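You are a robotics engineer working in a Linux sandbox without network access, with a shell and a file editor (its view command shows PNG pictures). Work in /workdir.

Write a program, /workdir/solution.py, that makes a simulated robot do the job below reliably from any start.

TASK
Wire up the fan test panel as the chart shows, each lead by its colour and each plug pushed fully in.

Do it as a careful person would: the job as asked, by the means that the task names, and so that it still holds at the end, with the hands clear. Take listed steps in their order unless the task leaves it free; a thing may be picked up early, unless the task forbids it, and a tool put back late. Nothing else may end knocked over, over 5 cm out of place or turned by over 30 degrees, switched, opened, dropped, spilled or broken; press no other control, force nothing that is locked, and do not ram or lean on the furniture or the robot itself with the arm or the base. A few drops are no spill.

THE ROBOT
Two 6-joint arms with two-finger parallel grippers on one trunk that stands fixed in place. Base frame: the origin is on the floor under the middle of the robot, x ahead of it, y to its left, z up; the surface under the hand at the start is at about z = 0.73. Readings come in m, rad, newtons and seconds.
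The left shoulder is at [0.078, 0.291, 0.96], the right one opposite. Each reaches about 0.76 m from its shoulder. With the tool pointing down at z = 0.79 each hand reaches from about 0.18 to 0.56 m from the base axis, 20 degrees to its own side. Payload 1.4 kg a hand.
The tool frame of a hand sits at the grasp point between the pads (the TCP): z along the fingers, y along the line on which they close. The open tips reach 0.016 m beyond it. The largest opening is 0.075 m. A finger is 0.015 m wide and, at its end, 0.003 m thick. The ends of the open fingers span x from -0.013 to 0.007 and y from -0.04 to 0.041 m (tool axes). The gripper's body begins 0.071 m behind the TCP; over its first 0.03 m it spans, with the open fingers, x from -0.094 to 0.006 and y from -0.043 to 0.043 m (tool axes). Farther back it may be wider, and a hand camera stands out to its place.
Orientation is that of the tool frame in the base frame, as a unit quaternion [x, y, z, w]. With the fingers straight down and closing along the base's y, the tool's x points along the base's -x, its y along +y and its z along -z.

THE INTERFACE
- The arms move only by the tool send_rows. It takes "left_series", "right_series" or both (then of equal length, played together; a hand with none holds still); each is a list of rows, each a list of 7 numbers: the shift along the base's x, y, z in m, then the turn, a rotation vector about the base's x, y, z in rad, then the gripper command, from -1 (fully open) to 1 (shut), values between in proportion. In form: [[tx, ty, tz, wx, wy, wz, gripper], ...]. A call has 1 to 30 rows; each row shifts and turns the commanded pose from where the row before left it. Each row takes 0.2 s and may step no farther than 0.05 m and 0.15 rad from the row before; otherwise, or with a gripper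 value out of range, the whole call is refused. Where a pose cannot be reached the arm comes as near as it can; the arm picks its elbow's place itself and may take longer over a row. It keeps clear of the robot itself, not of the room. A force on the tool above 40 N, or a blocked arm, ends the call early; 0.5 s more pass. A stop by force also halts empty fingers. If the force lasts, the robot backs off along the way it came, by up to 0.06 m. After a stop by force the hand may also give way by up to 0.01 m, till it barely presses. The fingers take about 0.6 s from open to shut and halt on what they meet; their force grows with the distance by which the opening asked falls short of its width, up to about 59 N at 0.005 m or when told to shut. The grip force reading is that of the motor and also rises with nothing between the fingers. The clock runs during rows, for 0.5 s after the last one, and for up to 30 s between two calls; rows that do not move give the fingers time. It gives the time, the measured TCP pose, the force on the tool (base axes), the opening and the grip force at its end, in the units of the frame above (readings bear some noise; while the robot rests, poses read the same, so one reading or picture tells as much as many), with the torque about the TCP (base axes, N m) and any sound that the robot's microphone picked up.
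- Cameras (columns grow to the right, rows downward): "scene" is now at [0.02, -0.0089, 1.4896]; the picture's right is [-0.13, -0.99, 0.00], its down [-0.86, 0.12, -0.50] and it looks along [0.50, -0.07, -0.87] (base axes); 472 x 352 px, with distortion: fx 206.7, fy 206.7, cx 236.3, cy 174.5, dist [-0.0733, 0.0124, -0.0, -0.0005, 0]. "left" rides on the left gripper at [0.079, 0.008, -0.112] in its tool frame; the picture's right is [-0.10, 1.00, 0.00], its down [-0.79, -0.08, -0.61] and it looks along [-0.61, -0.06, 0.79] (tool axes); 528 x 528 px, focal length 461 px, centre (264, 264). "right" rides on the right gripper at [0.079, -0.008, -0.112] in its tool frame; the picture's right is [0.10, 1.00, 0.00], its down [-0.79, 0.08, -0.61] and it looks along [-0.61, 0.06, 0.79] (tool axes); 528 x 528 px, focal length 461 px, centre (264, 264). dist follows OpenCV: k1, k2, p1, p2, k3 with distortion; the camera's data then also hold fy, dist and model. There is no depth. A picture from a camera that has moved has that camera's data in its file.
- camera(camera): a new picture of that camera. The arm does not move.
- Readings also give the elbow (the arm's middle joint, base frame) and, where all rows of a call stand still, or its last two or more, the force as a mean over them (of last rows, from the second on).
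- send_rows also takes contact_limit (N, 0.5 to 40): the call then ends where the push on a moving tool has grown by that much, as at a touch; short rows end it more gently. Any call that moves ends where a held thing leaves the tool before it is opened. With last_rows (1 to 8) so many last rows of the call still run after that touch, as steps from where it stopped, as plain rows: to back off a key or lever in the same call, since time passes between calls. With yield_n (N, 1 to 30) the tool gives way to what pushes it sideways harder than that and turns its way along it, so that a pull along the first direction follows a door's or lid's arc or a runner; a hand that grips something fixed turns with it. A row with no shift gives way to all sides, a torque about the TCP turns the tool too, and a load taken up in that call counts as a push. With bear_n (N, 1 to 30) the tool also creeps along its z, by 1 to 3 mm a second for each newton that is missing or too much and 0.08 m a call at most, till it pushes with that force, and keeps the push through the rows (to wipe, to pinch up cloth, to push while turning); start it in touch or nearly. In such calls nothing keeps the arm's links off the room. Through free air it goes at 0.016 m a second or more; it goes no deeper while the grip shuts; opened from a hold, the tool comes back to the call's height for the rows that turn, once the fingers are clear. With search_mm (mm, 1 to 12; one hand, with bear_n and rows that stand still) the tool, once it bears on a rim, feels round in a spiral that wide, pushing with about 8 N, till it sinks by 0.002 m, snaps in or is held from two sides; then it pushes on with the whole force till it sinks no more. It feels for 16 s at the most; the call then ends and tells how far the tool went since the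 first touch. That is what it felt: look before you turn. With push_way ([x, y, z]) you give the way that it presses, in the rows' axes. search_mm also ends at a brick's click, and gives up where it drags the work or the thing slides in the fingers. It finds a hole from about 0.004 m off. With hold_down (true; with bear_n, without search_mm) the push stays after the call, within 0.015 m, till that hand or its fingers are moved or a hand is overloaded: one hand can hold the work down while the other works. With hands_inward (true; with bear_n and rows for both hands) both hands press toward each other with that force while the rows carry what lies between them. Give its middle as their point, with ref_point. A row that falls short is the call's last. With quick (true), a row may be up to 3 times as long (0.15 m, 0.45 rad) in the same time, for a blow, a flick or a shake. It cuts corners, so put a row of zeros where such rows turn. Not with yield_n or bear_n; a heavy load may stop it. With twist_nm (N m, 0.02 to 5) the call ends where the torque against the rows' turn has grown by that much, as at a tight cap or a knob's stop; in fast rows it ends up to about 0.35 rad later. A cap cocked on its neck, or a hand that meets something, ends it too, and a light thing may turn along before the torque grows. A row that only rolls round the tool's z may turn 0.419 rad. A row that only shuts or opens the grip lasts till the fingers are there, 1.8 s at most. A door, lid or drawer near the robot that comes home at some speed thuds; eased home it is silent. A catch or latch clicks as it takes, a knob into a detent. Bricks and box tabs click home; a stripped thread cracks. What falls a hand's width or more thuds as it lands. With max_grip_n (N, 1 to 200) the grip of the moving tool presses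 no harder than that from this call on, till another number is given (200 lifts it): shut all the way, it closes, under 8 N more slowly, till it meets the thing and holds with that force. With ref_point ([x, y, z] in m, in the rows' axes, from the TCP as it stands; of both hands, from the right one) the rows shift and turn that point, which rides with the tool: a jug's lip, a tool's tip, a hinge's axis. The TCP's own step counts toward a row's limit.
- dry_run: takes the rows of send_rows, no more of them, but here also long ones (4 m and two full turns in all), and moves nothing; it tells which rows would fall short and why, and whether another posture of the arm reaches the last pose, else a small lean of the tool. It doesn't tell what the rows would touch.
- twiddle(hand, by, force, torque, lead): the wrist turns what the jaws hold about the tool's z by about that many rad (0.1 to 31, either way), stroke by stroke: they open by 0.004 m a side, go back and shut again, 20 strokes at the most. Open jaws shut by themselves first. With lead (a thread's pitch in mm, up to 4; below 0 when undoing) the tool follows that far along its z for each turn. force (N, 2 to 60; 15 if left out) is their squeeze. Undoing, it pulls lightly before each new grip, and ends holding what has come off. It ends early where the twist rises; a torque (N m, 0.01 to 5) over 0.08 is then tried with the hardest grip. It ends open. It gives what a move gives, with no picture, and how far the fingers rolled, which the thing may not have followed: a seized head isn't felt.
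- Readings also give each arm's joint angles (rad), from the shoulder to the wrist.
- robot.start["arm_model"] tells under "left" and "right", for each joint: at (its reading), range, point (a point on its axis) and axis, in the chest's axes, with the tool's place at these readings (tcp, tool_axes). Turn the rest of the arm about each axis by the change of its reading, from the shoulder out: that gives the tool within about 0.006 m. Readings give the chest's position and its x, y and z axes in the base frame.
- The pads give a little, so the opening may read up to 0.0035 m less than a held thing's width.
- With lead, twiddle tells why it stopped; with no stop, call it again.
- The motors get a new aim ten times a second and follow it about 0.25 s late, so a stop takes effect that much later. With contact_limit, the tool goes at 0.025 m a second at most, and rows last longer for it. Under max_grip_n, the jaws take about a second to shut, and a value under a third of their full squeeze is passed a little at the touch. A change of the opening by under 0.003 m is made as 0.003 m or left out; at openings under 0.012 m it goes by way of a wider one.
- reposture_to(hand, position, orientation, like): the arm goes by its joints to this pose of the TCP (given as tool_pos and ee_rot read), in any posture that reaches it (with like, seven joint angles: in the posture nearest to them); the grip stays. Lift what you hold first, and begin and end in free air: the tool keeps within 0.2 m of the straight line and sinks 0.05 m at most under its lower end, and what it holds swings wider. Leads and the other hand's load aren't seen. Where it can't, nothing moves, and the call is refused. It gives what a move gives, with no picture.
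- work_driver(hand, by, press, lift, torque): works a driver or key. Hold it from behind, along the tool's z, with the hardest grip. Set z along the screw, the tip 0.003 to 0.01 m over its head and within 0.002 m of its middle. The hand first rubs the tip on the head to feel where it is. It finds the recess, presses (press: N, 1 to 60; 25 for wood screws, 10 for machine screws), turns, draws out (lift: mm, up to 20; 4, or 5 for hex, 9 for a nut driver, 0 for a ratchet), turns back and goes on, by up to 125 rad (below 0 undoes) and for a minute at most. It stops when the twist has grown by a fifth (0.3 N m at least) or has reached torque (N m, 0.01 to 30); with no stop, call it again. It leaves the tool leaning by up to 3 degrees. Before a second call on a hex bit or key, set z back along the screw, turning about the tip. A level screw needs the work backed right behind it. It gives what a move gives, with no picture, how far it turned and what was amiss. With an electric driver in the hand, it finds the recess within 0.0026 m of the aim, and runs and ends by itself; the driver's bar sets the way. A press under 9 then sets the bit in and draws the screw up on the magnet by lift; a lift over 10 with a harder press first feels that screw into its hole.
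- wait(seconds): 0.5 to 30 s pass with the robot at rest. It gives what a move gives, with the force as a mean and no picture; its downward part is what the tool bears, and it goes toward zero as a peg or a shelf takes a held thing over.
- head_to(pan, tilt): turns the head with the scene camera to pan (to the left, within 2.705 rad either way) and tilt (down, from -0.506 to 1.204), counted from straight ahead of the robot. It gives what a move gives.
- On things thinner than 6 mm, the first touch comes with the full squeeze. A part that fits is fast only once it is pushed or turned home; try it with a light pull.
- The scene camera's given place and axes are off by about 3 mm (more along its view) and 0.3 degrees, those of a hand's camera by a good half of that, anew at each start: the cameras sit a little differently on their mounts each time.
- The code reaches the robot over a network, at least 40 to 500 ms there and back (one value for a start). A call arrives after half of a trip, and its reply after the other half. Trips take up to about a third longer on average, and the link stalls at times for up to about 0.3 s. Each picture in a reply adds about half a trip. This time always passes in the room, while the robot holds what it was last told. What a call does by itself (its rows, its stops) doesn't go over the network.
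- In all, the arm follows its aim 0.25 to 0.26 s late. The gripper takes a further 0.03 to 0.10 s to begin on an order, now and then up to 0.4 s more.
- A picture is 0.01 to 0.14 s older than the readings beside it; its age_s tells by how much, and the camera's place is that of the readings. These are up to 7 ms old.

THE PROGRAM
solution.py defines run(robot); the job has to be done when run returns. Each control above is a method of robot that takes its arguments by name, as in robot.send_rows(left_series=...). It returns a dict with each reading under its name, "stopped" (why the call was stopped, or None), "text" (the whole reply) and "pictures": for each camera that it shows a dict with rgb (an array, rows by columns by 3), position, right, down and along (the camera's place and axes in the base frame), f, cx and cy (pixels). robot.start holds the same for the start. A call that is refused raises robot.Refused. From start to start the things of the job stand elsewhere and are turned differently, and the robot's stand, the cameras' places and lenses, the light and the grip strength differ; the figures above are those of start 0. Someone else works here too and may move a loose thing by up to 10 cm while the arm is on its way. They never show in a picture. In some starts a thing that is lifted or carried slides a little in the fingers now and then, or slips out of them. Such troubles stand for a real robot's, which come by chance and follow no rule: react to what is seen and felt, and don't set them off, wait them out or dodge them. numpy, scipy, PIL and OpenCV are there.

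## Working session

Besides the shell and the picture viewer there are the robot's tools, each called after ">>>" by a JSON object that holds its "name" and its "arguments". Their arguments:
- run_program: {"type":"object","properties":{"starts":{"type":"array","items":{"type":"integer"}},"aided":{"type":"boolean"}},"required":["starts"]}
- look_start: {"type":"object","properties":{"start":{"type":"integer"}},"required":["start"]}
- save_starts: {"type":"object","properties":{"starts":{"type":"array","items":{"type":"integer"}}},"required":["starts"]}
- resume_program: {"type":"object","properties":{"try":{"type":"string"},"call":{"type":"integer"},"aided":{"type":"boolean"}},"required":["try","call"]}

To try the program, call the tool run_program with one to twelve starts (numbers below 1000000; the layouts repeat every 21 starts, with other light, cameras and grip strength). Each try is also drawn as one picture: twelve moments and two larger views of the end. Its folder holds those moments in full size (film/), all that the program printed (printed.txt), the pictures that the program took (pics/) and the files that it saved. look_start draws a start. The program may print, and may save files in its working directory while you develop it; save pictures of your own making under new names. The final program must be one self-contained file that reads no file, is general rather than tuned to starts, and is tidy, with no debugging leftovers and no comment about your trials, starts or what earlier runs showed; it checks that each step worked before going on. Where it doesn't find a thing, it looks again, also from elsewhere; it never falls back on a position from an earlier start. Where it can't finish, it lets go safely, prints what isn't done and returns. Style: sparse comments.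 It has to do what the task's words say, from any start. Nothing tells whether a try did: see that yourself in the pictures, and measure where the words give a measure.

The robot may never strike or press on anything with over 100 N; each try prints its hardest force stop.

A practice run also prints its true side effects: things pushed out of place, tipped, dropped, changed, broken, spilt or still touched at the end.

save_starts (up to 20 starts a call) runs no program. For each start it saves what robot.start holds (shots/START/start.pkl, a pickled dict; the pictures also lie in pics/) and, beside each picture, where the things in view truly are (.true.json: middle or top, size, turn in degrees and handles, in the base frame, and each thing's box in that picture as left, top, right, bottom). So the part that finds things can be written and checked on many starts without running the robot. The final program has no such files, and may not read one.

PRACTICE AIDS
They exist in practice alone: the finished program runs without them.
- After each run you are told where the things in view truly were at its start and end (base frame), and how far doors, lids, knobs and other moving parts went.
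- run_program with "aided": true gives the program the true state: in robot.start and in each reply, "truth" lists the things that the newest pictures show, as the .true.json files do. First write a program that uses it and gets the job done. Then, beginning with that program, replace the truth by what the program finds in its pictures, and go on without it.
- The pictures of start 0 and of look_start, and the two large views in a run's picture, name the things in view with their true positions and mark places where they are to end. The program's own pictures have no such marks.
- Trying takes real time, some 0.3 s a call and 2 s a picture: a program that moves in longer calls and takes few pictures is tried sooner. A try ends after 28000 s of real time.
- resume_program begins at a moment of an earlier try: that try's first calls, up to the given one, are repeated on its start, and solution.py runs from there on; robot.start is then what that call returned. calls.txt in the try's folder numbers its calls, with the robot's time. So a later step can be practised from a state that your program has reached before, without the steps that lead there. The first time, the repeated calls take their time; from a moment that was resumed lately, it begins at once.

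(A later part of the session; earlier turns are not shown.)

```bash
cd /workdir && cat src/d_arm.py
```

```text
DETOURS = (0, 0), (0.03, 0.02), (0.05, 0.05), (0, 0.08), (0.05, 0.12), (-0.04, 0.02), (-0.08, 0.02)


class Setback(Exception):
    """A step did not work; the hand lets go safely and the plug is tried anew."""


class Caught(Setback):
    """The carried lead hangs on something."""


def hand_points(p, R, width):
    """Points on the fingers, the gripper's body and its camera."""
    edge = np.linspace(FINGER, np.roll(FINGER, 1, 0), 6, endpoint=False).reshape(-1, 3) + Y * width / 2
    body = mesh((-0.094, -0.044, 0.006), (-0.043, 0, 0.043), (-0.071, -0.11)).reshape(-1, 3)
    camera = mesh((0.06, 0.1), (-0.03, 0.03), (-0.135, -0.1)).reshape(-1, 3)
    return p + np.r_[edge, edge * [1, -1, 1], body, camera] @ R.T


def clearance(pose, width, boxes):
    points, boxes = hand_points(*pose, width)[:, None], np.array(boxes)
    outside = np.maximum(boxes[:, 0] - points, points - boxes[:, 1])
    return float((np.linalg.norm(np.maximum(outside, 0), axis=2) + np.minimum(outside.max(2), 0)).min())


def between(a, b, count):
    spin = rotvec(b[1] @ a[1].T)
    return [(a[0] + t * (b[0] - a[0]), turn(t * spin) @ a[1]) for t in np.linspace(0, 1, count + 1)[1:]]


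class Arm:
    """One arm, steered by where its tool truly is in the panel's frame.

    aim is what the joints are told, q what they read, push the part of the aim that makes force.
    """

    def __init__(self, robot, side, chain, calibration):
        self.robot, self.side, self.chain, self.calibration = robot, side, chain, calibration
        self.sign = 1 if side == 'left' else -1
        self.mount = np.array(MOUNT[side][0]), turn(MOUNT[side][1])
        self.play, self.swing = 0.0, chain.at[0]
        self.read(robot.start)
        self.aim, self.push, self.grip = self.q, np.zeros(6), GAP
        self.held = self.grasped = None
        self.parked = False

    def read(self, reply):
        q = np.array(reply[self.side + '_joint angles'])[JOINTS]
        tcp, _, jac, _ = self.chain.forward(q)
        error = np.array(reply[self.side + '_tool_pos']) - tcp
        self.q = q + jac[:3].T @ np.linalg.solve(jac[:3] @ jac[:3].T + 0.02 * np.eye(3), error)
        self.width = reply[self.side + '_gripper_width']
        self.force = np.array(reply[self.side + '_force'])
        self.play, self.swing = self.play_at(self.q), self.q[0]

    def play_at(self, q):
        return float(np.clip(self.play - (q[0] - self.swing) / PLAY, -1, 1))

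    @property
    def lag(self):
        return self.aim - self.push - self.q

    def stiction(self, q):
        return np.maximum(STICTION, 0.0016 * abs(self.chain.load(q)))

    @property
    def slack(self):
        return np.array([self.play, np.clip(self.lag[1] / STICTION[1], -1, 1)])

    @property
    def pose(self):
        return self.calibration.pose(self.side, self.q, self.slack)

    def solve(self, p, R, margin=0.05):
        """Joint readings for a true pose; None if it is out of reach."""
        out = self.calibration.to_base(p, R)[0] - self.chain.points[0]
        seed = np.array([-np.arctan2(out[1], out[0]), 0.6, 1.3, 0.3, 1.57, 0.0])
        q = self.calibration.joints(self.side, p, R, seed, np.zeros(2))
        if q is None or (q < self.chain.range[:, 0] + margin).any() or (q > self.chain.range[:, 1] - margin).any():
            return None
        tcp, tool = self.chain.forward(q)[:2]
        camera = tcp + tool @ CAMERA_BACK
        over_stand = camera[2] > 0.93 and norm((camera - self.chain.points[0])[:2]) > 0.125 + margin / 10
        return q if q[2] > 0.2 + 2 * margin and (over_stand or camera[0] > STAND_X + margin / 10) else None

    def lead(self, p, R, before):
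        """Readings and the aim that bring the tool to rest at a pose, leading each joint by its stiction."""
        q = self.solve(p, R, margin=0.0)
        if q is not None:
            way = np.tanh((q - before) / 0.004)
            q = self.calibration.joints(self.side, p, R, q, np.array([self.play_at(q), way[1]]))
        if q is None:
            raise Setback('a pose is out of reach')
        return q, q + self.stiction(q) * way

    def rows_to(self, aim, grip=None, step=0.045):
        (p0, R0), (p1, R1) = self.chain.forward(self.aim)[:2], self.chain.forward(aim)[:2]
        shift, spin = p1 - p0, rotvec(R1 @ R0.T)
        count = int(np.ceil(max(1, norm(shift) / step, norm(spin) / 0.14)))
        self.aim, self.grip, self.parked = aim, self.grip if grip is None else grip, False
        return [[*(shift / count).tolist(), *(spin / count).tolist(), 1 - 2 * self.grip / GAP] for _ in range(count)]

    def still(self, count):
        return [[0.0] * 6 + [1 - 2 * self.grip / GAP] for _ in range(count)]

    def rows(self, *poses, grip=None, step=0.045):
        aims, q = [], self.q
        for pose in poses:
            self.play, self.swing = self.play_at(q), q[0]
            q, aim = self.lead(*pose, q)
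            aims.append(aim)
        self.push = np.zeros(6)
        return [row for aim in aims for row in self.rows_to(aim, grip, step)]

    def resync(self):
        """After a stop or a shortfall the aim is unknown, so it is set to where the arm is."""
        self.aim, self.push = self.q, np.zeros(6)
        p, R = self.chain.forward(self.q)[:2]
        try:
            self.read(self.robot.reposture_to(hand=self.side, position=p.tolist(), like=np.insert(self.q, 2, 0).tolist(),
                                              orientation=Rotation.from_matrix(R).as_quat().tolist()))
        except self.robot.Refused:
            pass

    def take_in(self, reply):
        """Gives what went wrong in a call, if anything."""
        self.read(reply)
        trouble = reply['stopped'] or ('the arm fell short' if 'out of reach' in reply['text'] else None)
        if trouble:
            note('TROUBLE', trouble, [line for line in reply['text'].split('\n') if 'out of reach' in line])
            self.resync()
        return trouble

    def send(self, rows):
        """Gives what went wrong, if anything, and what was heard."""
        heard = ''
        for k in range(0, len(rows), 30):
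            reply = self.robot.send_rows(**{self.side + '_series': rows[k:k + 30]})
            heard += str(reply.get('heard', ''))
            trouble = self.take_in(reply)
            if trouble:
                break
        note('     ', self.side, 'at', self.pose[0] * 1000, 'lag', self.lag * 1000, 'F', self.force, 'w', self.width * 1000, heard)
        return trouble, heard

    def move(self, *poses, grip=None, step=0.045, settle=0):
        trouble, _ = self.send(self.rows(*poses, grip=grip, step=step) + self.still(settle))
        if trouble:
            raise Setback(trouble)

    def reach(self, *poses, step=0.045):
        """Like move, but makes up for what the soft joints leave over at the last pose."""
        self.move(*poses, step=step)
        for _ in range(2):
            note('reached', (self.pose[0] - poses[-1][0]) * 1000)
            if norm(self.pose[0] - poses[-1][0]) > 0.003:
                self.move(poses[-1])

    def haul(self, *poses):
        """Like move, but in stages, and back to where it began if the lead in the hand comes taut."""
        way, done = [self.pose], 1
        for pose in poses:
            way += between(way[-1], pose, 1 + int(norm(pose[0] - way[-1][0]) / 0.1))
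        for k in range(1, len(way)):
            if k == len(way) - 1 or norm(way[k + 1][0] - way[done - 1][0]) > 0.1:
                self.move(*way[done:k + 1], step=0.03)
                done = k + 1
                if abs(self.lag[3:5]).max() > 0.09 or norm(self.force) > 15:
                    self.move(*way[k - 1::-1], step=0.03)
                    raise Caught('the lead is caught')

    def reaches(self, *poses, margin=0.08):
        return all(self.solve(*pose, margin=margin) is not None for pose in poses)

    def set_grip(self, grip):
        self.grip = grip
        self.send(self.still(1))

    def ways(self, start, goal):
        """Ways to the goal: straight, by raised or drawn-back corners, and at last along the joints' own arcs."""
        shoulder = self.calibration.to_panel(self.chain.points[0], np.eye(3))[0]
        for curved, inward, (back, up) in itertools.product((False, True), (0, 0.05), DETOURS):
            ends = [(p + [-back, inward * np.sign(shoulder[1] - p[1]), up], R) if up else (p, R) for p, R in (start, goal)]
            if not curved:
                yield ends * bool(up) + [goal]
            elif self.reaches(*ends, margin=0.0):
                arc = np.linspace(*(self.solve(*end, margin=0.0) for end in ends), 6)
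                yield [self.calibration.pose(self.side, q, np.zeros(2)) for q in arc] + [goal]

    def route(self, goal, boxes, start=None):
        """Poses that lead to the goal and keep the hand off the boxes."""
        start, width = start or self.pose, max(self.width, self.grip)
        least = min(0.012, clearance(start, width, boxes), clearance(goal, width, boxes)) - 0.002
        for poses in self.ways(start, goal):
            path = [pose for a, b in zip([start] + poses, poses) for pose in between(a, b, 2 + int(norm(a[0] - b[0]) / 0.02))]
            if all(clearance(pose, width, boxes) > least for pose in path) and self.reaches(*poses, *path[2::3], margin=0.0):
                return poses
        raise Setback('no free way for the hand')

    @property
    def tip(self):
        """Where the held plug's pin ends."""
        p, R = self.pose
        return p + R @ self.held.tip

    def tip_jacobian(self):
        _, R, jac, _ = self.chain.forward(self.q)
        return turn(-Z * self.calibration.x[3]) @ (jac[:3] + np.cross(jac[3:].T, R @ self.held.tip).T)

    def loaded(self, base, ahead, aside=0.0, up=0.0):
        """Rows that make the pin bear with this force, by winding up the soft joints from the base."""
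        self.push = np.array([ahead, aside, up]) @ self.tip_jacobian() / STIFFNESS
        return self.rows_to(base + self.push)

    def press(self, force):
        if self.send(self.loaded(self.aim - self.push, force) + self.still(1))[0]:
            raise Setback('stopped in front of the socket')

    def nudge(self, changes):
        """Turns single joints a little, allowing for their stiction."""
        aim, stiction = self.aim.copy(), self.stiction(self.q)
        for j, change in changes.items():
            way = np.sign(change)
            aim[j] = self.q[j] + self.push[j] + change + way * max(0.7 * stiction[j], way * self.lag[j])
        if self.send(self.rows_to(aim))[0] or abs(self.lag[1]) > 0.06:
            raise Setback('stopped in front of the socket')

    def steer(self, goal):
        """In free air, aims the pin so that a press, which bends the wrist, takes it to the goal."""
        joints, tolerance = [4, 1], np.array([0.0006, 0.002])
        for _ in range(4):
            jac, tip = self.tip_jacobian(), self.tip
            bend = jac[:, 3:5] @ jac[0, 3:5]
            slope = bend[1:] / bend[0]
            error = (goal - tip)[1:] + slope * tip[0]
            note('steer', (tip - goal) * 1000, 'error', error * 1000)
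            if (abs(error) < tolerance).all():
                return
            changes = np.linalg.solve(jac[1:, joints] - np.outer(slope, jac[0, joints]), error)
            self.nudge({j: change for j, change, off in zip(joints, changes, abs(error) >= tolerance) if off})

    def slide(self, height):
        """Draws the touching pin up or down the face till it is at that height or sinks in."""
        start = self.tip
        way = np.sign(height - start[2])
        for _ in range(6):
            note('slide', self.tip[0] * 1000, (self.tip[2] - height) * 1000)
            if way * (height - self.tip[2]) < 0.001 or self.tip[0] > start[0] + 0.0015:
                return
            self.nudge({1: way * 0.002 / self.tip_jacobian()[2, 1]})

    def shoot(self):
        picture = self.robot.camera(camera=self.side)['pictures'][self.side]
        read = View(picture)
        R = Rotation.from_matrix(read.R @ turn(MOUNT[self.side][1]).T).as_matrix()
        q = self.chain.inverse(read.p - R @ MOUNT[self.side][0], R, self.q)
        self.q = self.q if q is None else q
        return picture, self.width, self.q, self.slack

    def look(self, lettering, shot=None):
        """A view from the hand; the panel in it corrects the calibration."""
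        picture, width, q, slack = shot or self.shoot()
        prior = self.calibration.expect(self.side, q, slack)
        p, R = self.calibration.pose(self.side, q, slack)
        view = View(picture, p + R @ self.mount[0], R @ self.mount[1])
        view.tool = p, R
        view.mask_fingers(width)
        result = register(view, prior, lettering)
        if result:
            self.calibration.update(*result)
        note(self.side, 'look', result and np.r_[result[0][:3] * 1000, np.degrees(result[0][3:])], 'at', view.tool[0] * 1000)
        return view
```

```bash
cd /workdir && sed -n 1,470p src/e_task.py
```

```text
PITCH = np.radians(34)
OPENING = 0.026
SKEWS = 0.0, 0.3, -0.3, 0.6, -0.6
CARRY_Z = 0.085
CORD_REACH = 0.3
TOUCH = 5.0
EMPTY = 0.0003
# How far the arm gives under a push without its readings showing it, in m for each newton.
FLEX = 0.00028
# A plug jams when its tail rides high, and the wrist gives that way under the push.
NOSE_UP = unit(X + 0.03 * Z)
# Pushes in the order they are tried: the force ahead, the shares of it that bear down, the sway sideways.
PUSHES = [(23, np.linspace(-0.04, 0.24, 6), 0), (21, np.linspace(0.1, 0.4, 12), 3.5), (27, [0.15] * 3, 0),
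          (22, np.linspace(0.2, -0.2, 12), 3.5), (31, [0.2] * 3, 0), (34, [0.05] * 3, 0)]
FIRST_LOOKS = [(-0.15, 0.25, 0.15, 30), (-0.15, 0.14, 0.17, 15), (-0.11, 0.2, 0.09, 30), (-0.15, 0.22, 0.17, 15),
               (-0.15, 0.28, 0.17, 20), (-0.15, 0.17, 0.16, 25), (-0.15, 0.26, 0.17, 15), (-0.15, 0.195, 0.17, 20)]


class Hold:
    """A way for an arm to hold a lead: by the barrel, or by the cord at a length behind the shoulder.

    skew is the hand's yaw against the plug's; the pads turn the plug into line as they shut.
    """

    def __init__(self, arm, pitch=PITCH, skew=0.0, length=None):
        self.arm, self.pitch, self.skew, self.length = arm, pitch, skew, length
        self.opening = 0.016 if length else max(OPENING, 0.02 + 0.022 * abs(np.sin(skew)))

    @property
    def shut(self):
        return Hold(self.arm, self.pitch, np.pi * round(self.skew / np.pi), self.length)

    def pose(self, plug, up=0.0, back=0.0):
        shift = up * Z - back * heading(plug.yaw)
        if self.length:
            R = attitude(plug.yaw + self.skew, self.pitch)
            p = plug.shoulder - heading(plug.yaw) * self.length - R @ (FINGER[4] + FINGER[5]) / 2
            return np.r_[p[:2], 0.014] + shift, R
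        offset = np.array([-0.017, 0, 0.0105]) + np.array([0.02, 0, 0.004]) * (PITCH - self.pitch)
        p = plug.points(turn(Z * self.skew) @ offset - X * BARREL / 2)
        return p + shift, attitude(plug.yaw + self.skew, self.pitch * (1 - np.cos(self.skew) * plug.tilt / PITCH))

    @property
    def hanging(self):
        """How high the hand has to rise for the plug to come clear of the other leads."""
        return self.length + PIN if self.length else CARRY_Z - 0.017

    def laying(self, plug):
        """Poses that lay the held plug down there; a hanging one touches first and is drawn back."""
        if self.length:
            return [self.pose(plug, self.hanging * t + 0.005, -0.01 - 0.6 * self.length * t) for t in (1, 0.5, 0)] + [self.pose(plug, 0.005)]
        return [self.pose(plug, up) for up in (self.hanging, 0.03, 0.001)]

    def fits(self, plug, boxes):
        return (min(clearance(self.pose(plug, up), self.opening, boxes) for up in (0, 0.015)) > 0.004
                and clearance(self.pose(plug), self.opening, PANEL[1:2]) > (0.004 if self.pitch == PITCH else 0.018)
                and self.arm.reaches(self.pose(plug), self.pose(plug, self.hanging)))


def plug_pose(held, tip):
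    """The tool's pose in which the held plug points at the panel with its pin ending there."""
    R = attitude(0, PITCH)
    R = turn(np.cross(R @ held.way, NOSE_UP)) @ R
    return tip - R @ held.tip, R


def plug_boxes(k):
    """Boxes round a wired plug's barrel and its stiff tail."""
    return [socket(k) + np.array([[-length, -half, -half], [0, half, half]]) for length, half in ((BARREL, RADIUS), (0.05, 0.0035))]


def overhung(k, plug):
    """How nearly a plug in this socket would have its cord hang over a loose plug."""
    return np.exp(-((plug.middle[1] - SOCKET_Y[k]) / 0.04) ** 2) * ramp(plug.middle[0], -0.16, -0.1)


def hindrance(sockets, plug):
    """How much a lead wired to these sockets would lie in the way of a loose plug."""
    middle, half = SOCKET_Y[sockets].mean(), abs(np.diff(SOCKET_Y[sockets])[0]) / 2
    angles = np.linspace(0, np.pi, 40)
    loop = np.c_[-0.03 - np.sqrt(max(0.19 ** 2 - half ** 2, 0.001)) * np.sin(angles), middle + half * np.cos(angles)]
    apart = np.linalg.norm(loop - plug.middle[:2], axis=1).min()
    beside = ramp(plug.middle[0], -0.09, -0.05) * ramp(abs(plug.middle[1] - SOCKET_Y[sockets]).min(), 0.09, 0.05)
    return max(np.exp(-(apart / 0.03) ** 2), 0.8 * beside) + 0.3 * (abs(plug.middle[1] - middle) < half)


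def hoisting(arm, start, landing, margin=0.08):
    """Poses that raise a lead by its plug till the other one hangs free, and let that down at the landing."""
    def at(x, y, z, pitch):
        return np.array([x, y, z]), attitude(0, pitch)

    for top, y in itertools.product((0.47, 0.42), np.linspace(start, landing, 4)):
        poses = [at(-0.12, y, 0.25, PITCH), at(-0.12, y, top, 1.05), at(-0.07, landing, top, 1.05),
                 at(-0.16, landing, 0.33, 0.85), at(-0.17, landing, 0.2, PITCH)]
        if arm.reaches(*poses, margin=margin):
            return poses
    return []


class Bench:
    """What the robot knows of the panel and the leads, and how it looks for more."""

    def __init__(self, robot):
        self.robot = robot
        chest = np.array(robot.start['chest position'])
        chains = {side: Chain(robot.start['arm_model'][side], chest) for side in ('left', 'right')}
        self.calibration = Calibration(chains)
        self.arms = [Arm(robot, side, chain, self.calibration) for side, chain in chains.items()]
        self.lettering = Lettering()
        self.chart = None
        self.taken, self.snapped, self.done = set(), set(), set()
        self.places, self.tried, self.laid, self.trapped = {}, [], None, {}
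        self.steps, self.failures, self.pulls = 0, 0, []

    @property
    def boxes(self):
        return PANEL + [WALL] + [box for k in self.taken for box in plug_boxes(k)]

    def sockets(self, colour):
        return [k for k, own in enumerate(self.chart) if own == colour]

    def free_sockets(self, colour):
        return [k for k in self.sockets(colour) if k not in self.taken]

    def together(self, rows, settle=0):
        count = max(map(len, rows)) + settle
        reply = self.robot.send_rows(**{arm.side + '_series': own + arm.still(count - len(own))
                                        for arm, own in zip(self.arms, rows)})
        for arm in self.arms:
            arm.take_in(reply)

    def rest_joints(self, arm):
        return arm.chain.inverse(np.array([0.27, 0.47 * arm.sign, 1.02]), attitude(0, 0.25), arm.chain.at)

    def park(self, arm):
        if not arm.parked:
            goal = self.calibration.pose(arm.side, self.rest_joints(arm), np.zeros(2))
            arm.move(*arm.route(goal, self.boxes))
            arm.parked = True

    def use(self, arm):
        for other in self.arms:
            if other is not arm:
                self.park(other)

    def nearest_arms(self, place):
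        side = self.calibration.to_base(place, np.eye(3))[0][1]
        return sorted(self.arms, key=lambda arm: -arm.sign * side)

    def head_view(self):
        view = View(self.robot.camera(camera='scene')['pictures']['scene'])
        view.p, view.R = self.calibration.to_panel(view.p, view.R)
        return view

    def find_panel(self):
        self.together([arm.rows_to(self.rest_joints(arm)) for arm in self.arms])
        for pan, tilt in ((0.0, 0.9), (0.2, 0.8), (-0.2, 0.8), (0.0, 0.7), (0.35, 0.9), (0.1, 1.0)):
            self.robot.head_to(pan=pan, tilt=tilt)
            view = View(self.robot.camera(camera='scene')['pictures']['scene'])
            score, origin, yaw = locate_panel(view)
            note('panel', score, origin * 1000, yaw)
            self.calibration.x[:4] = *origin, yaw
            view.p, view.R = self.calibration.to_panel(view.p, view.R)
            self.chart = read_chart(view) if score > 0.1 else None
            if self.chart:
                return self.note_places(view)
        raise Setback('the panel or its chart was not found')

    def note_places(self, view):
        """Rough places of the loose plugs from a head picture; the table's rim and the robot's shadows count for less."""
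        for arm in self.arms:
            hand = view.project(hand_points(*arm.pose, arm.width)).astype(np.int32)
            cv2.fillConvexPoly(view.free, cv2.convexHull(hand), 0)
        for colour in {self.chart[k] for k in range(len(NAMES)) if k not in self.taken}:
            plugs = find_plugs(view, colour, self.boxes, (-0.1, 0.03), (0.2, 0.54))
            for plug in plugs:
                plug.score *= ramp(abs(plug.middle[1]), 0.7, 0.4) * ramp(plug.middle[0], -0.4, -0.18)
            self.places[colour] = sorted(plugs, key=lambda plug: -plug.score)[:4]
            note(colour, *[np.r_[plug.middle[:2] * 1000, np.degrees(plug.yaw), plug.score] for plug in self.places[colour]])
        show(view, *[plug for plugs in self.places.values() for plug in plugs[:2]], tag='scene')

    def calibrate(self):
        """Both hands look at the panel from several sides, till each has made it out three times."""
        shots = {arm: [] for arm in self.arms}
        middle = -self.calibration.x[1]
        for count, (x, y, z, pitch) in enumerate(FIRST_LOOKS):
            self.together([arm.rows((np.array([x, y * arm.sign + middle / 2, z]), attitude(0, np.radians(pitch))), grip=GAP * (count == 0))
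                           for arm in self.arms], settle=2)
            for arm, own in shots.items():
                own.append(arm.shoot())
                if count == 1:
                    arm.mount = locate_fingers([shot[:2] for shot in own], arm.mount)
                if count:
                    own[:] = [shot for shot in own[::-1] if not self.look(arm, shot).registered]
            if all(count + 1 - len(own) >= 3 for own in shots.values()):
                return

    def look(self, arm, shot=None):
        view = arm.look(self.lettering, shot)
        if view.registered and len(view.empty) >= 3 and not self.taken and not arm.held:
            self.lettering.learn(view)
        show(view)
        return view

    def overview_pose(self, arm, place):
        out = self.calibration.to_base(place, np.eye(3))[0] - arm.chain.points[0]
        for share, pitch, back in itertools.product((0, 0.5, 1), (0, 10, 20), (0.06, 0.02, 0.1, -0.02)):
            yaw = share * np.arctan2(out[1], out[0])
            p = place - heading(yaw) * (back + 0.003 * pitch)
            pose = np.array([min(p[0], -0.1), min(p[1], 0.55), 0.165]), attitude(yaw, np.radians(pitch))
            if arm.reaches(pose) and clearance(pose, GAP, self.boxes) > 0.015:
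                return pose
        return None

    def overview(self, arms, place):
        """A view from above by the first of these arms that gets there."""
        for arm in arms:
            pose = self.overview_pose(arm, place)
            if pose:
                self.use(arm)
                arm.move(*arm.route(pose, self.boxes), grip=GAP, settle=1)
                return self.look(arm)
        return None

    def tries_at(self, plug):
        return sum(old.colour == plug.colour and norm(old.middle - plug.middle) < 0.015 for old in self.tried)

    def survey(self, colour, arms, place):
        """Looks from above for loose plugs of that colour. Gives the view and the plugs."""
        view = self.overview(arms, place)
        plugs = lying_plugs(view, colour, self.boxes, place, 0.17) if view else []
        note('found', colour, *[np.r_[plug.middle * 1000, np.degrees(plug.yaw), plug.score] for plug in plugs])
        show(view, *plugs, tag='lying ' + colour) if view else None  # dev
        plugs = [plug for plug in plugs if plug.score > 0.7 * plugs[0].score][:len(self.free_sockets(colour))]
        others = [old for old in self.places[colour] if all(norm(old.middle - plug.middle) > 0.025 for plug in plugs)]
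        for old in others:
            if len(plugs) == len(self.free_sockets(colour)):
                old.score = 0.0
            elif norm(old.middle - place) < 0.12:
                old.score *= 0.4
        self.places[colour] = plugs + [old for old in others if old.score > 0.12]
        return view, [plug for plug in plugs if self.tries_at(plug) < 4]

    def refresh(self):
        for arm in self.arms:
            self.park(arm)
        self.note_places(self.head_view())

    def search_places(self, colour):
        """Where to look for a lead's plugs: where they last were, where the head sees them, then everywhere."""
        for fresh in (False, True):
            if fresh:
                self.refresh()
            hints = list(self.places[colour])
            while hints:
                near = [plug for plug in hints if norm(plug.middle - hints[0].middle) < 0.12][:2]
                hints = [plug for plug in hints if plug not in near]
                yield np.mean([plug.middle for plug in near], 0), near
        for y, x in itertools.product(np.arange(0.5, -0.51, -0.125), (-0.06, -0.22)):
            if all(abs(y - SOCKET_Y[k]) < 0.42 for k in self.taken.intersection(self.sockets(colour))):
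                yield np.array([x, y, AXIS_Z]), []

    def socket_gaps(self, view, sockets):
        """For each of these sockets in full view, how far its plug stands off the face; infinite if it is empty."""
        gaps = {}
        for k in sockets if view.registered else []:
            if k in view.empty:
                gaps[k] = np.inf
            elif (view.at(view.project(socket(k) - np.outer([0, 0.02, 0.04], X)), view.free) > 0.99).all():
                fit = fit_plug(view, Plug(self.chart[k], socket(k) - 0.002 * X, X), [0.004, 0.0004, 0.0004, 0.02, 0.02], False)
                if fit and fit.score > 0.7:
                    gaps[k] = -fit.shoulder[0]
        note('gaps', {NAMES[k]: round(gap * 1000, 1) for k, gap in gaps.items()})
        return gaps


class Wiring(Bench):
    # Planning

    def apart(self, one, other):
        return abs(SOCKET_Y[self.sockets(one)].mean() - SOCKET_Y[self.sockets(other)].mean())

    def traps(self, wired, colour):
        """Whether a wired lead lies over another one that is too short to reach its own sockets if they link."""
        own = SOCKET_Y[self.sockets(wired)]
        return self.apart(wired, colour) > 0.33 and any(own.min() - 0.03 < plug.middle[1] < own.max() + 0.03 for plug in self.places[colour][:2])

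    def overlapped(self, lower, upper):
        """Whether a lead's plugs alternate with those of the next one to the right, which is taken to lie on top."""
        plugs = sorted(self.places[lower][:2] + self.places[upper][:2], key=lambda plug: -plug.middle[1])
        return [plug.colour for plug in plugs] == [lower, upper] * 2

    def order(self):
        """The leads in the order in which they get least in each other's way. Black and white are hard to see in a heap."""
        def cost(first, later):
            way = [plug.middle[1] for plug in self.places[first][:2]] + list(SOCKET_Y[self.sockets(first)])
            link = 2 * self.overlapped(first, later) * ramp(self.apart(first, later), 0.2, 0.3)
            return link + (1 if later in HUES else 3) * (self.traps(first, later) + sum(
                hindrance(self.sockets(first), plug) + 0.2 * (min(way) < plug.middle[1] < max(way)) for plug in self.places[later][:2]))

        costs = {pair: cost(*pair) for pair in itertools.permutations(COLOURS, 2)}
        return min(itertools.permutations(COLOURS), key=lambda order: sum(map(costs.get, itertools.combinations(order, 2))))

    def can_insert(self, arm, k):
        return arm.reaches(*((socket(k) + [x, 0, 0.01], attitude(0, PITCH)) for x in (-0.028, -0.072)), margin=0.12)

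    def inserting_hold(self, plug, k, skews=(0.0,)):
        """A hold by which one arm can take the plug straight to the socket, if there is one."""
        arms = [arm for arm in self.nearest_arms((plug.middle + socket(k)) / 2) if self.can_insert(arm, k)]
        holds = (Hold(arm, PITCH, skew) for skew in skews for arm in sorted(arms, key=lambda arm: arm.parked))
        return next((hold for hold in holds if hold.fits(plug, self.boxes)), None)

    def pairing(self, plugs, sockets, trouble=lambda plug: 0.0):
        """Which plug goes first, and where: one that is easy to take, and so that the other is neither crossed nor dragged."""
        def cost(pair):
            plug, k = pair
            total = trouble(plug) + 0.4 * (not self.inserting_hold(plug, k)) + 0.2 * norm(plug.shoulder - socket(k))
            others = [other for other in plugs + self.places[plug.colour] if norm(other.middle - plug.middle) > 0.025]
            for other, m in itertools.product(others[:1], set(sockets) - {k}):
                side = plug.middle[1] - other.middle[1]
                total += 0.6 * (side * (SOCKET_Y[k] - SOCKET_Y[m]) < 0) + 0.35 * (side * (SOCKET_Y[k] - other.middle[1]) < 0)
                total += 0.5 * ramp(norm(other.shoulder - socket(k)), 0.33, 0.43) + 0.8 * overhung(k, other)
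            return total

        return min(itertools.product(plugs, sockets), key=cost)

    def spot(self, colour):
        """A view with loose plugs of that colour in it, and those plugs."""
        for place, hints in self.search_places(colour):
            arms = self.nearest_arms(place)
            if hints:
                plug, k = self.pairing([Plug(colour, hint.shoulder, X) for hint in hints], self.free_sockets(colour))
                hold = self.inserting_hold(plug, k)
                arms.sort(key=lambda arm: not hold or arm is not hold.arm)
                place = place + Y * 0.03 * ((len(self.tried) + 1) % 3 - 1) * bool(self.tries_at(hints[0]))
            view, plugs = self.survey(colour, arms, place)
            if plugs:
                return view, plugs
        self.tried, self.steps = [], self.steps + 2
        raise Setback(f'no loose {colour} plug was found')

    def spots(self, plug, hold, near):
        """Places on the table, within the cord's reach of these sockets, where the hold can lay the plug."""
        grid = mesh(np.arange(-0.17, -0.05, 0.02), np.arange(-0.44, 0.45, 0.02), AXIS_Z).reshape(-1, 3)
        grid = [p for p in grid if all(norm(p - socket(k)) < CORD_REACH + 0.04 for k in near)]
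        hold = hold.shut
        for yaw in (1.3, 1.9) if hold.skew else (0.0, 0.6):
            spots = [Plug(plug.colour, p, heading(np.sign(plug.yaw) * yaw), 1.0) for p in grid]
            spots = [spot for spot in spots if hold.fits(spot, self.boxes) and hold.arm.reaches(hold.laying(spot)[0])]
            if spots:
                return spots
        return []

    def handy(self, spots, k):
        """Those of the spots from which a plug can go straight to socket k, even if it comes to lie a little off."""
        return [spot for spot in spots if all(self.inserting_hold(Plug(spot.colour, spot.shoulder + [dx, dy, 0], heading(yaw)), k)
                                              for dx, dy, yaw in ((0.01, 0.02, -0.2), (-0.01, -0.02, 0.2)))] or spots

    def clearest(self, arm, spots, target):
        """Of the spots about the one nearest to the target, that with the least lying on it."""
        if not spots:
            raise Setback('no place to put the plug down')
        nearest = min(spots, key=lambda spot: norm(spot.shoulder - target))
        spots = [spot for spot in spots if abs(spot.shoulder[1] - nearest.shoulder[1]) < 0.14]
        view = self.overview([arm], np.mean([spot.middle for spot in spots], 0))
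        if view is None:
            return nearest
        lead = np.where(view.free > 0, clutter(view), 0.2)

        def cost(spot):
            patch = view.project(spot.points(mesh(np.arange(-0.05, 0.02, 0.002), np.arange(-0.028, 0.029, 0.002), -0.003)))
            own = sum(overhung(k, spot) for k in self.taken.intersection(self.sockets(spot.colour)))
            return view.at(patch, lead, 0.2).mean() + 0.1 * norm(spot.shoulder - nearest.shoulder) + 0.1 * own

        best = min(spots, key=cost)
        show(view, best, tag='spot')
        return best

    def handy_spot(self, plug, hold, k):
        """A place to lay the plug on its way to socket k."""
        spots = self.spots(plug, hold, [m for m in self.sockets(plug.colour) if m in self.taken or m == k])
        return self.clearest(hold.arm, self.handy(spots, k), (plug.shoulder + socket(k) - 0.1 * X) / 2)

    def landing(self, colour, start, arm, k):
        """Where a hoisted lead's loose plug is to come down, if the held one goes to socket k."""
        spots = [Plug(colour, np.array([-0.1, y, AXIS_Z]), X, 1.0) for y in SOCKET_Y[k] + np.arange(-0.2, 0.21, 0.02)]
        spots = [spot for spot in spots if hoisting(arm, start, spot.middle[1])]
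        other, = set(self.sockets(colour)) - {k}
        return self.clearest(arm, self.handy(spots, other), socket(k) - 0.1 * X) if spots else None

    def cord_hold(self, view, plug, k):
        """A hold on the plug's cord where that lies free, and the plug as if the cord were straight from there."""
        useless = set()
        for again in (False, True):
            if again:
                place = trace_cord(view, plug)[-1]
                view = self.overview(self.nearest_arms(place), place) or view
            stretches = list(free_stretches(view, plug))
            first = 3 * self.failures % max(len(stretches), 1)
            for skew, (length, straight) in itertools.product((0.0, 0.5, -0.5, np.pi), stretches[first:] + stretches[:first]):
                for arm, pitch in itertools.product(self.nearest_arms(plug.middle), (0.23, 0.0, PITCH)):
                    hold = Hold(arm, pitch, skew, length)
                    if (arm, pitch, hold.shut.skew) not in useless and hold.fits(straight, self.boxes):
                        if self.spots(plug, hold, [k]):
                            show(view, plug, straight, tag='cord')
                            return hold, straight
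                        useless.add((arm, pitch, hold.shut.skew))
        return None

    def choose_hold(self, view, plug, k, direct):
        """How to take the plug: by the barrel, or by the cord if the barrel is covered. What has failed is varied."""
        tries = self.failures
        covered = cover(view, plug) / (1 + 0.3 * max(self.steps - tries - 1, 0))
        by_cord = tries % 3 != 2 if covered > 1 else tries % 2 == 1 if covered > 0.4 else tries % 3 == 2
        note('PLAN', plug.colour, plug.shoulder * 1000, np.degrees(plug.yaw), NAMES[k], 'by cord' * int(by_cord), 'try', tries, 'cover', covered)
        holds = (Hold(arm, pitch, skew) for skew in SKEWS + (np.pi,)
                 for arm in self.nearest_arms(plug.middle) for pitch in (PITCH, 0.25, 0.0))
        hold = direct or next((hold for hold in holds if hold.fits(plug, self.boxes) and self.spots(plug, hold, [k])), None)
        hold, held = (self.cord_hold(view, plug, k) if by_cord or not hold else None) or (hold, plug)
        self.tried.append(plug)
        if not hold:
            raise Setback('no hand gets at the plug')
        note('HOLD', hold.arm.side, hold.pitch, hold.skew, hold.length)
        return hold, held

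    # Handling

    def pick(self, hold, plug):
        arm = hold.arm
        self.use(arm)
        way = arm.route(hold.pose(plug, 0.065), self.boxes)
        for _ in range(3):
            arm.move(*way, hold.pose(plug, 0.025), grip=hold.opening, settle=1)
            view = self.look(arm)
            fit = refit(view, plug)
            show(view, fit, tag='hover')
            if fit is None:
                raise Setback('the plug is not where it was seen')
            note('hover', fit.score, (fit.shoulder - plug.shoulder) * 1000, np.degrees(wrap(fit.yaw - plug.yaw)), 'tilt', np.degrees(fit.tilt))
            settled = norm(fit.shoulder - plug.shoulder) < 0.007 and norm(fit.way - plug.way) < 0.12
            plug, way = fit, []
            if settled:
                break
        arm.reach(hold.pose(plug, 0.012), hold.pose(plug), step=0.012)
        own = plug.into(*arm.pose)
        arm.set_grip(0)
        arm.held = arm.grasped = Plug(plug.colour, own.shoulder * [1, 0, 1], unit(own.way * [1, 0, 1]))
        if not 0.0105 < arm.width < 0.0133:
            raise Setback(f'the grip reads {arm.width * 1000:.1f} mm')
        back = next((back for back in (0.025, 0.012) if arm.reaches(hold.pose(plug, 0, back), hold.pose(plug, hold.hanging, back))), 0)
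        arm.move(hold.pose(plug, 0.008, back), hold.pose(plug, hold.hanging, back), step=0.025)
        self.check_held(arm)

    def pinch(self, hold, plug):
        """Takes the cord and draws its plug out from under whatever lies on it."""
        arm = hold.arm
        self.use(arm)
        arm.move(*arm.route(hold.pose(plug, 0.065), self.boxes), hold.pose(plug, 0.03), grip=hold.opening, settle=1)
        view = self.look(arm)
        across = np.arange(-0.014, 0.0141, 0.0005)
        patch = plug.points(mesh(np.linspace(-0.006, 0.006, 5) - hold.length, across, 0))
        profile = gaussian_filter1d(view.at(view.project(patch), colours(view).of[plug.colour] * view.free).mean(0)[:, 0], 3)
        show(view, plug, tag='hover cord')
        note('cord', profile.max(), across[profile.argmax()] * 1000)
        if profile.max() < 0.4:
            raise Setback('the cord is not where it was seen')
        plug = Plug(plug.colour, plug.points(Y * across[np.argmax(profile - 20 * abs(across))]), plug.way)
        arm.reach(hold.pose(plug, 0.012), hold.pose(plug), step=0.012)
        arm.set_grip(0)
        note('pinched', arm.width * 1000)
```

```bash
cd /workdir && sed -n 471,1000p src/e_task.py
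```

```text
        if not 0.0008 < arm.width < 0.006:
            raise Setback(f'the grip on the cord reads {arm.width * 1000:.1f} mm')
        back = next((back for back in (0.06, 0.04, 0.02) if arm.reaches(hold.pose(plug, 0.01, back), hold.pose(plug, hold.hanging, back))), 0)
        arm.move(hold.pose(plug, 0.012, back), hold.pose(plug, hold.hanging, back), step=0.02)
        view = self.look(arm)
        show(view, tag='drawn')
        if arm.width < EMPTY or plug.colour in HUES and not at_fingertips(view, plug.colour):
            raise Setback('the cord is not in the fingers')

    def check_held(self, arm, margin=0.15):
        """Looks at the plug in the hand. It counts as slid if another pose fits better by the margin."""
        view = self.look(arm)
        if arm.width < 0.009:
            raise Setback('the plug has left the fingers')
        guess = arm.grasped.out_of(*view.tool)
        fit = fit_plug(view, guess, [0.0012, 0.0005, 0.0012, 0.01, 0.02], False)
        wide = fit_plug(view, guess, [0.003, 0.0005, 0.004, 0.01, 0.12], False)
        note('fits', fit and fit.score, wide and wide.score, wide and (wide.tip - guess.tip) * 1000)
        if wide and wide.score > max(0.5, fit.score + margin if fit else 0):
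            fit, arm.grasped = wide, wide.into(*view.tool)
            note('SLID', (wide.tip - guess.tip) * 1000)
        elif wide and fit and norm(wide.tip - fit.tip) < 0.003:
            fit.score = max(fit.score, wide.score)
        show(view, fit, tag='held')
        if not fit or fit.score < 0.52:
            raise Setback('the plug sits badly in the fingers')
        arm.held = fit.into(*view.tool)
        note('held', arm.held.shoulder * 1000, arm.held.way, 'tip', arm.tip * 1000)
        return view

    def carry(self, arm, goal):
        """Poses that take what the hand holds over the wired leads to above the goal, clear of the sockets."""
        p, R = arm.pose
        start, above = ((np.array([min(p[0], -0.1), p[1], max(p[2], CARRY_Z)]), R) for p, R in ((p, R), goal))
        start = start if arm.reaches(start, margin=0.0) else (p, R)
        return [start] + arm.route(above if arm.reaches(above, margin=0.0) else goal, self.boxes, start)

    def put_down(self, hold, spot):
        poses = hold.shut.laying(spot)
        hold.arm.haul(*self.carry(hold.arm, poses[0]), poses[0])
        hold.arm.move(*poses[1:], step=0.03)
        self.let_go(hold.arm)
        self.places[spot.colour].insert(0, spot)

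    def let_go(self, arm):
        """Opens the fingers and draws them off by the first way that is within reach."""
        p, R = arm.pose
        arm.held, arm.push = None, np.zeros(6)
        arm.send(arm.rows_to(arm.q, grip=OPENING - 0.002) + arm.still(2))
        inward = 0.03 * np.sign(self.calibration.to_panel(arm.chain.points[0], R)[0][1] - p[1])
        for back, aside in ((1, 0), (0, 0), (1, inward)):
            poses = (p + R @ [0.008, 0, -0.02] * [back, back, 1], R), (np.r_[p[:2] + [-0.02 * back, aside], max(p[2], 0.05) + 0.045], R)
            if arm.reaches(*poses, margin=0.0):
                return arm.move(*poses, step=0.025)

    def approach(self, arm, k):
        """Ends with the pin just before the socket, the shoulder's backlash taken up the way the push will load it."""
        goal = plug_pose(arm.held, socket(k) + [-0.006, 0, -0.004])
        side = np.sign((self.calibration.to_base(*goal)[0] - arm.chain.points[0])[1])
        return [(goal[0] + [-0.03, 0.005 * side, 0.01], goal[1]), (goal[0] + [-0.008, 0.004 * side, 0], goal[1]), goal]

    def slide_held(self, arm, view, distance):
        """Moves the estimate of the held plug along the line of sight, where the picture tells least."""
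        ray = arm.tip - view.p
        shift = (ray / ray[0] * distance) @ arm.pose[1]
        arm.held, arm.grasped = (Plug(plug.colour, plug.shoulder + shift, plug.way) for plug in (arm.held, arm.grasped))

    def drive(self, arm, k, depth, force, shares=PUSHES[0][1], sway=0.0):
        """Pushes the plug along the socket's axis, rocking it to free a jam. Tells whether it snapped."""
        base, rest = (arm.lead(*plug_pose(arm.held, socket(k) + X * x), arm.q)[0] for x in (depth + FLEX * force, depth))
        rows = [row for n, share in enumerate(shares) for row in arm.loaded(base, force, sway * np.sin(n * np.pi / 3), -share * force)]
        return 'snap' in arm.send(rows + arm.loaded(rest, 1.0) + arm.still(1))[1]

    def touch(self, arm, goal):
        """Sets the pin on the face at the goal."""
        aim = goal
        for tolerance in (0.0016, 0.002, 0.0025, 0.004):
            self.check_held(arm)
            if abs((attitude(0, PITCH) @ arm.held.way)[2]) > 0.25:
                raise Setback('the plug has turned in the fingers')
            arm.steer(aim)
            arm.press(TOUCH)
            view = self.check_held(arm)
            note('touch', (arm.tip - goal) * 1000)
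            depth, aside, up = arm.tip - goal
            if min(depth, abs(up)) > 0.0055:
                raise Setback('the pin is not where it seems to be')
            if view.registered and abs(aside) < tolerance:
                arm.slide(goal[2])
                return view
            aim = aim - 0.3 * Y * np.clip(aside, -0.003, 0.003)
            arm.press(0.0)
        raise Setback('the pin cannot be aimed')

    def enter(self, arm, k):
        """Gets the pin into the socket's mouth. Tells whether it has snapped home already."""
        poses = self.approach(arm, k)
        arm.haul(*self.carry(arm, poses[0]), poses[0])
        for offset in ([0, 0], [0, -0.8], [0, 1.5], [1.8, 0], [-1.8, 0], [0, -2.2]):
            arm.move(*self.approach(arm, k)[1:])
            if arm.tip[0] > 0.001:
                note('STUCK', (arm.tip - socket(k)) * 1000)
                return False
            view = self.touch(arm, socket(k) + np.r_[0, offset[0], offset[1] - 0.4] / 1000)
            touched = arm.tip[0]
            snapped = self.drive(arm, k, 0.006, 13)
            note('test', NAMES[k], 'touched', touched * 1000, 'tip', (arm.tip - socket(k)) * 1000, snapped)
            if snapped or arm.tip[0] > min(touched + 0.0035, 0.0065):
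                return snapped
            missed = arm.tip[0] < touched + 0.001
            self.slide_held(arm, view, float(np.clip(0.001 - touched, -0.002, 0.002)))
            if missed:
                self.check_held(arm, 0.0)
        raise Setback('the pin did not find the socket')

    def seat(self, arm, k):
        """Pushes in one way after another till the plug snaps home."""
        for count, push in enumerate(PUSHES):
            snapped = self.drive(arm, k, 0.01, *push)
            off = arm.tip - socket(k)
            note('seat', push[0], 'tip', off * 1000, 'snap' * snapped)
            if snapped or off[0] < 0.003 + 0.0009 * count or norm(off[1:]) > 0.009:
                break
        return snapped

    def press_home(self, arm, k):
        """A plug snaps in a little short of its stop."""
        self.snapped.add(k)
        self.drive(arm, k, 0.01, *PUSHES[0])

    def insert(self, arm, k):
        self.laid = np.array([-0.11, SOCKET_Y[k], AXIS_Z]), k
        snapped = self.enter(arm, k) or self.seat(arm, k)
        note('RESULT', NAMES[k], snapped)
        if not snapped and (arm.tip[0] < 0.007 or norm((arm.tip - socket(k))[1:]) > 0.009):
            raise Setback('the plug did not go in')
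        self.taken.add(k)
        self.steps = 0
        if snapped:
            self.press_home(arm, k)
        self.let_go(arm)
        if not snapped:
            self.inspect([k])

    def inserting_arm(self, k):
        return next((arm for arm in self.nearest_arms(socket(k)) if self.can_insert(arm, k)), self.nearest_arms(socket(k))[0])

    def take_wired(self, arm, k, gap=0.0):
        """Takes hold of a plug that sits in its socket."""
        plug = Plug(self.chart[k], socket(k) - X * gap, X)
        p, R = Hold(arm).pose(plug)
        self.use(arm)
        arm.move(*arm.route((p + [-0.02, 0, 0.045], R), self.boxes), grip=OPENING - 0.002, settle=1)
        self.look(arm)
        arm.reach((p + R @ [0.008, 0, -0.02], R), (p, R), step=0.015)
        own = plug.into(*arm.pose)
        arm.set_grip(0)
        if not 0.0105 < arm.width < 0.0133:
            self.let_go(arm)
            raise Setback('the fingers missed the wired plug')
        arm.held = arm.grasped = Plug(plug.colour, own.shoulder * [1, 0, 1], own.way)

    def pull_out(self, arm, k):
        self.pulls.append(k)
        for force in range(6, 31, 4):
            base = arm.lead(*plug_pose(arm.held, socket(k) + X * (0.011 - FLEX * force)), arm.q)[0]
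            arm.send(arm.loaded(base, -force, 0.0, 0.1 * force) + arm.still(1))
            note('pull', force, 'tip', (arm.tip - socket(k)) * 1000)
            if arm.tip[0] < -0.003 - FLEX * force:
                self.vacate(k)
                arm.move(self.approach(arm, k)[0])
                return self.check_held(arm)
        arm.move(plug_pose(arm.held, socket(k) + X * PIN))
        self.let_go(arm)
        raise Setback('the plug does not come out')

    def vacate(self, k):
        self.taken, self.snapped, self.done = (own - {k} for own in (self.taken, self.snapped, self.done))

    def push_again(self, k, gap):
        """Pushes a plug that sticks once more. If that is no help, a cord may be caught behind it, so it is laid down anew."""
        arm = self.inserting_arm(k)
        self.take_wired(arm, k, gap)
        before = arm.tip[0]
        if self.seat(arm, k) or k in self.snapped and arm.tip[0] < before + 0.002 and gap < 0.0028:
            self.press_home(arm, k)
            self.done.add(k)
        elif self.pulls.count(k) < 2:
            self.pull_out(arm, k)
            raise Setback('the plug does not go home')
        self.let_go(arm)

    def hoist(self, arm, start, landing):
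        note('HOIST', landing.colour, landing.shoulder * 1000)
        arm.haul(*hoisting(arm, start, landing.middle[1]) or hoisting(arm, start, landing.middle[1], 0.0))
        self.places[landing.colour], self.trapped[landing.colour] = [landing], False

    def draw_out(self, colour):
        """Frees a lead's buried loose plug: the wired one is pulled out, lifted high and put back."""
        k, = self.taken.intersection(self.sockets(colour))
        arm, self.tried = self.inserting_arm(k), []
        start = next((plug.middle[1] for plug in self.places[colour] if abs(plug.middle[1] - SOCKET_Y[k]) < 0.2), SOCKET_Y[k])
        note('DRAW', colour, start * 1000)
        landing = self.landing(colour, start, arm, k)
        if not landing:
            raise Setback('the lead cannot be lifted')
        self.take_wired(arm, k)
        self.pull_out(arm, k)
        self.hoist(arm, start, landing)
        self.insert(arm, k)

    def advance(self, colour):
        """One step with a lead: a plug goes into its socket, or to a place from which it can."""
        view, plugs = self.spot(colour)
        free = self.free_sockets(colour)
        plug, k = self.pairing(plugs, free, lambda plug: 0.5 * min(cover(view, plug), 2) + 0.3 * self.tries_at(plug))
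        if self.laid and self.laid[1] in free:
            plug, k = next(((plug, self.laid[1]) for plug in plugs if norm(plug.middle - self.laid[0]) < 0.05), (plug, k))
        self.trapped.setdefault(colour, any(self.traps(self.chart[m], colour) for m in self.taken))
        direct, self.laid = self.inserting_hold(plug, k, SKEWS), None
        hold, held = self.choose_hold(view, plug, k, direct)
        spot = None if hold is direct else self.handy_spot(plug, hold, k)
        lift = self.trapped[colour] and len(free) == 2 and not hold.length and not hold.shut.skew
        landing = lift and self.landing(colour, plug.middle[1], hold.arm, k)
        (self.pinch if hold.length else self.pick)(hold, held)
        self.places[colour].remove(plug)
        if landing:
            self.hoist(hold.arm, plug.middle[1], landing)
        if spot:
            note('MOVE', colour, NAMES[k], 'by cord' if hold.length else 'by barrel', spot.shoulder * 1000)
            self.put_down(hold, spot)
            self.laid = spot.middle, k
        else:
            self.insert(hold.arm, k)
        self.failures = 0

    def wire(self, colour):
        self.steps = self.failures = 0
        for _ in range(16):
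            free = len(self.free_sockets(colour))
            if not free or self.steps > 8:
                return
            if free == 1 and self.steps >= 6:
                self.attempt(self.draw_out, colour)
                self.steps = self.failures = 0
            else:
                self.steps += 1
                self.attempt(self.advance, colour)

    def recover(self):
        """Lays down whatever a hand holds and lifts the hand."""
        for arm in self.arms:
            p, R = arm.pose
            if arm.grip == 0 and arm.width > EMPTY and p[2] > 0.03:
                for x, own in itertools.product((min(p[0], -0.12), -0.1, p[0], p[0] + 0.04), (R, attitude(0, 0.23))):
                    poses = (np.r_[x, p[1:]], own), (np.r_[x, p[1], 0.021], own)
                    if arm.reaches(*poses, margin=0.0) and clearance(poses[1], OPENING, PANEL) > 0:
                        arm.send(arm.rows(*poses, step=0.03))
                        break
            if arm.held:
                lying = arm.held.out_of(*arm.pose)
                self.places[lying.colour].insert(0, Plug(lying.colour, lying.shoulder, lying.way, 1.0))
            if arm.grip == 0 or arm.pose[0][2] < 0.08:
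                self.let_go(arm)
            arm.held = None

    def attempt(self, step, *arguments):
        try:
            return step(*arguments)
        except Setback as setback:
            note('SETBACK', setback)
            self.failures += 1
            if isinstance(setback, Caught) and self.tried:
                self.trapped[self.tried[-1].colour] = True
        try:
            self.recover()
        except Setback as setback:
            note('SETBACK in recovery', setback)

    def inspect(self, sockets):
        """Looks at the plugs in these sockets; one that has come out is wired anew, one that stands off is pushed again."""
        gaps, self.done = {}, self.done - set(sockets)
        for k, aside in itertools.product(sockets, (0.02, -0.02, 0.05)):
            if k not in gaps:
                place = socket(k) - 0.04 * X - aside * Y
                view = self.attempt(self.overview, self.nearest_arms(place), place)
                gaps = {**(self.socket_gaps(view, sockets) if view else {}), **gaps}
                show(view, tag='inspect') if view else None  # dev
        for k in sockets:
            if gaps.get(k) == np.inf:
                self.vacate(k)
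            elif k in self.snapped and gaps.get(k, 0) < 0.0018:
                self.done.add(k)
            else:
                note('PUSH AGAIN', NAMES[k], gaps.get(k))
                self.attempt(self.push_again, k, max(gaps.get(k, 0.003), 0))

    def work(self):
        self.find_panel()
        self.calibrate()
        order = self.order()
        note('ORDER', order)
        for _ in range(4):
            for colour in order:
                if self.free_sockets(colour) and self.taken:
                    self.attempt(self.refresh)
                self.wire(colour)
            self.inspect(sorted(self.taken))
            if len(self.done) == len(NAMES):
                break
        for arm in self.arms:
            self.attempt(self.park, arm)
        show(self.head_view(), tag='end')  # dev


def run(robot):
    job = Wiring(robot)
    try:
        job.work()
    except Setback as setback:
        print('Stopped:', setback)
    missing = [name for k, name in enumerate(NAMES) if k not in job.done]
    print('Not done: ' + ', '.join(missing) if missing else 'All leads are wired.')
```

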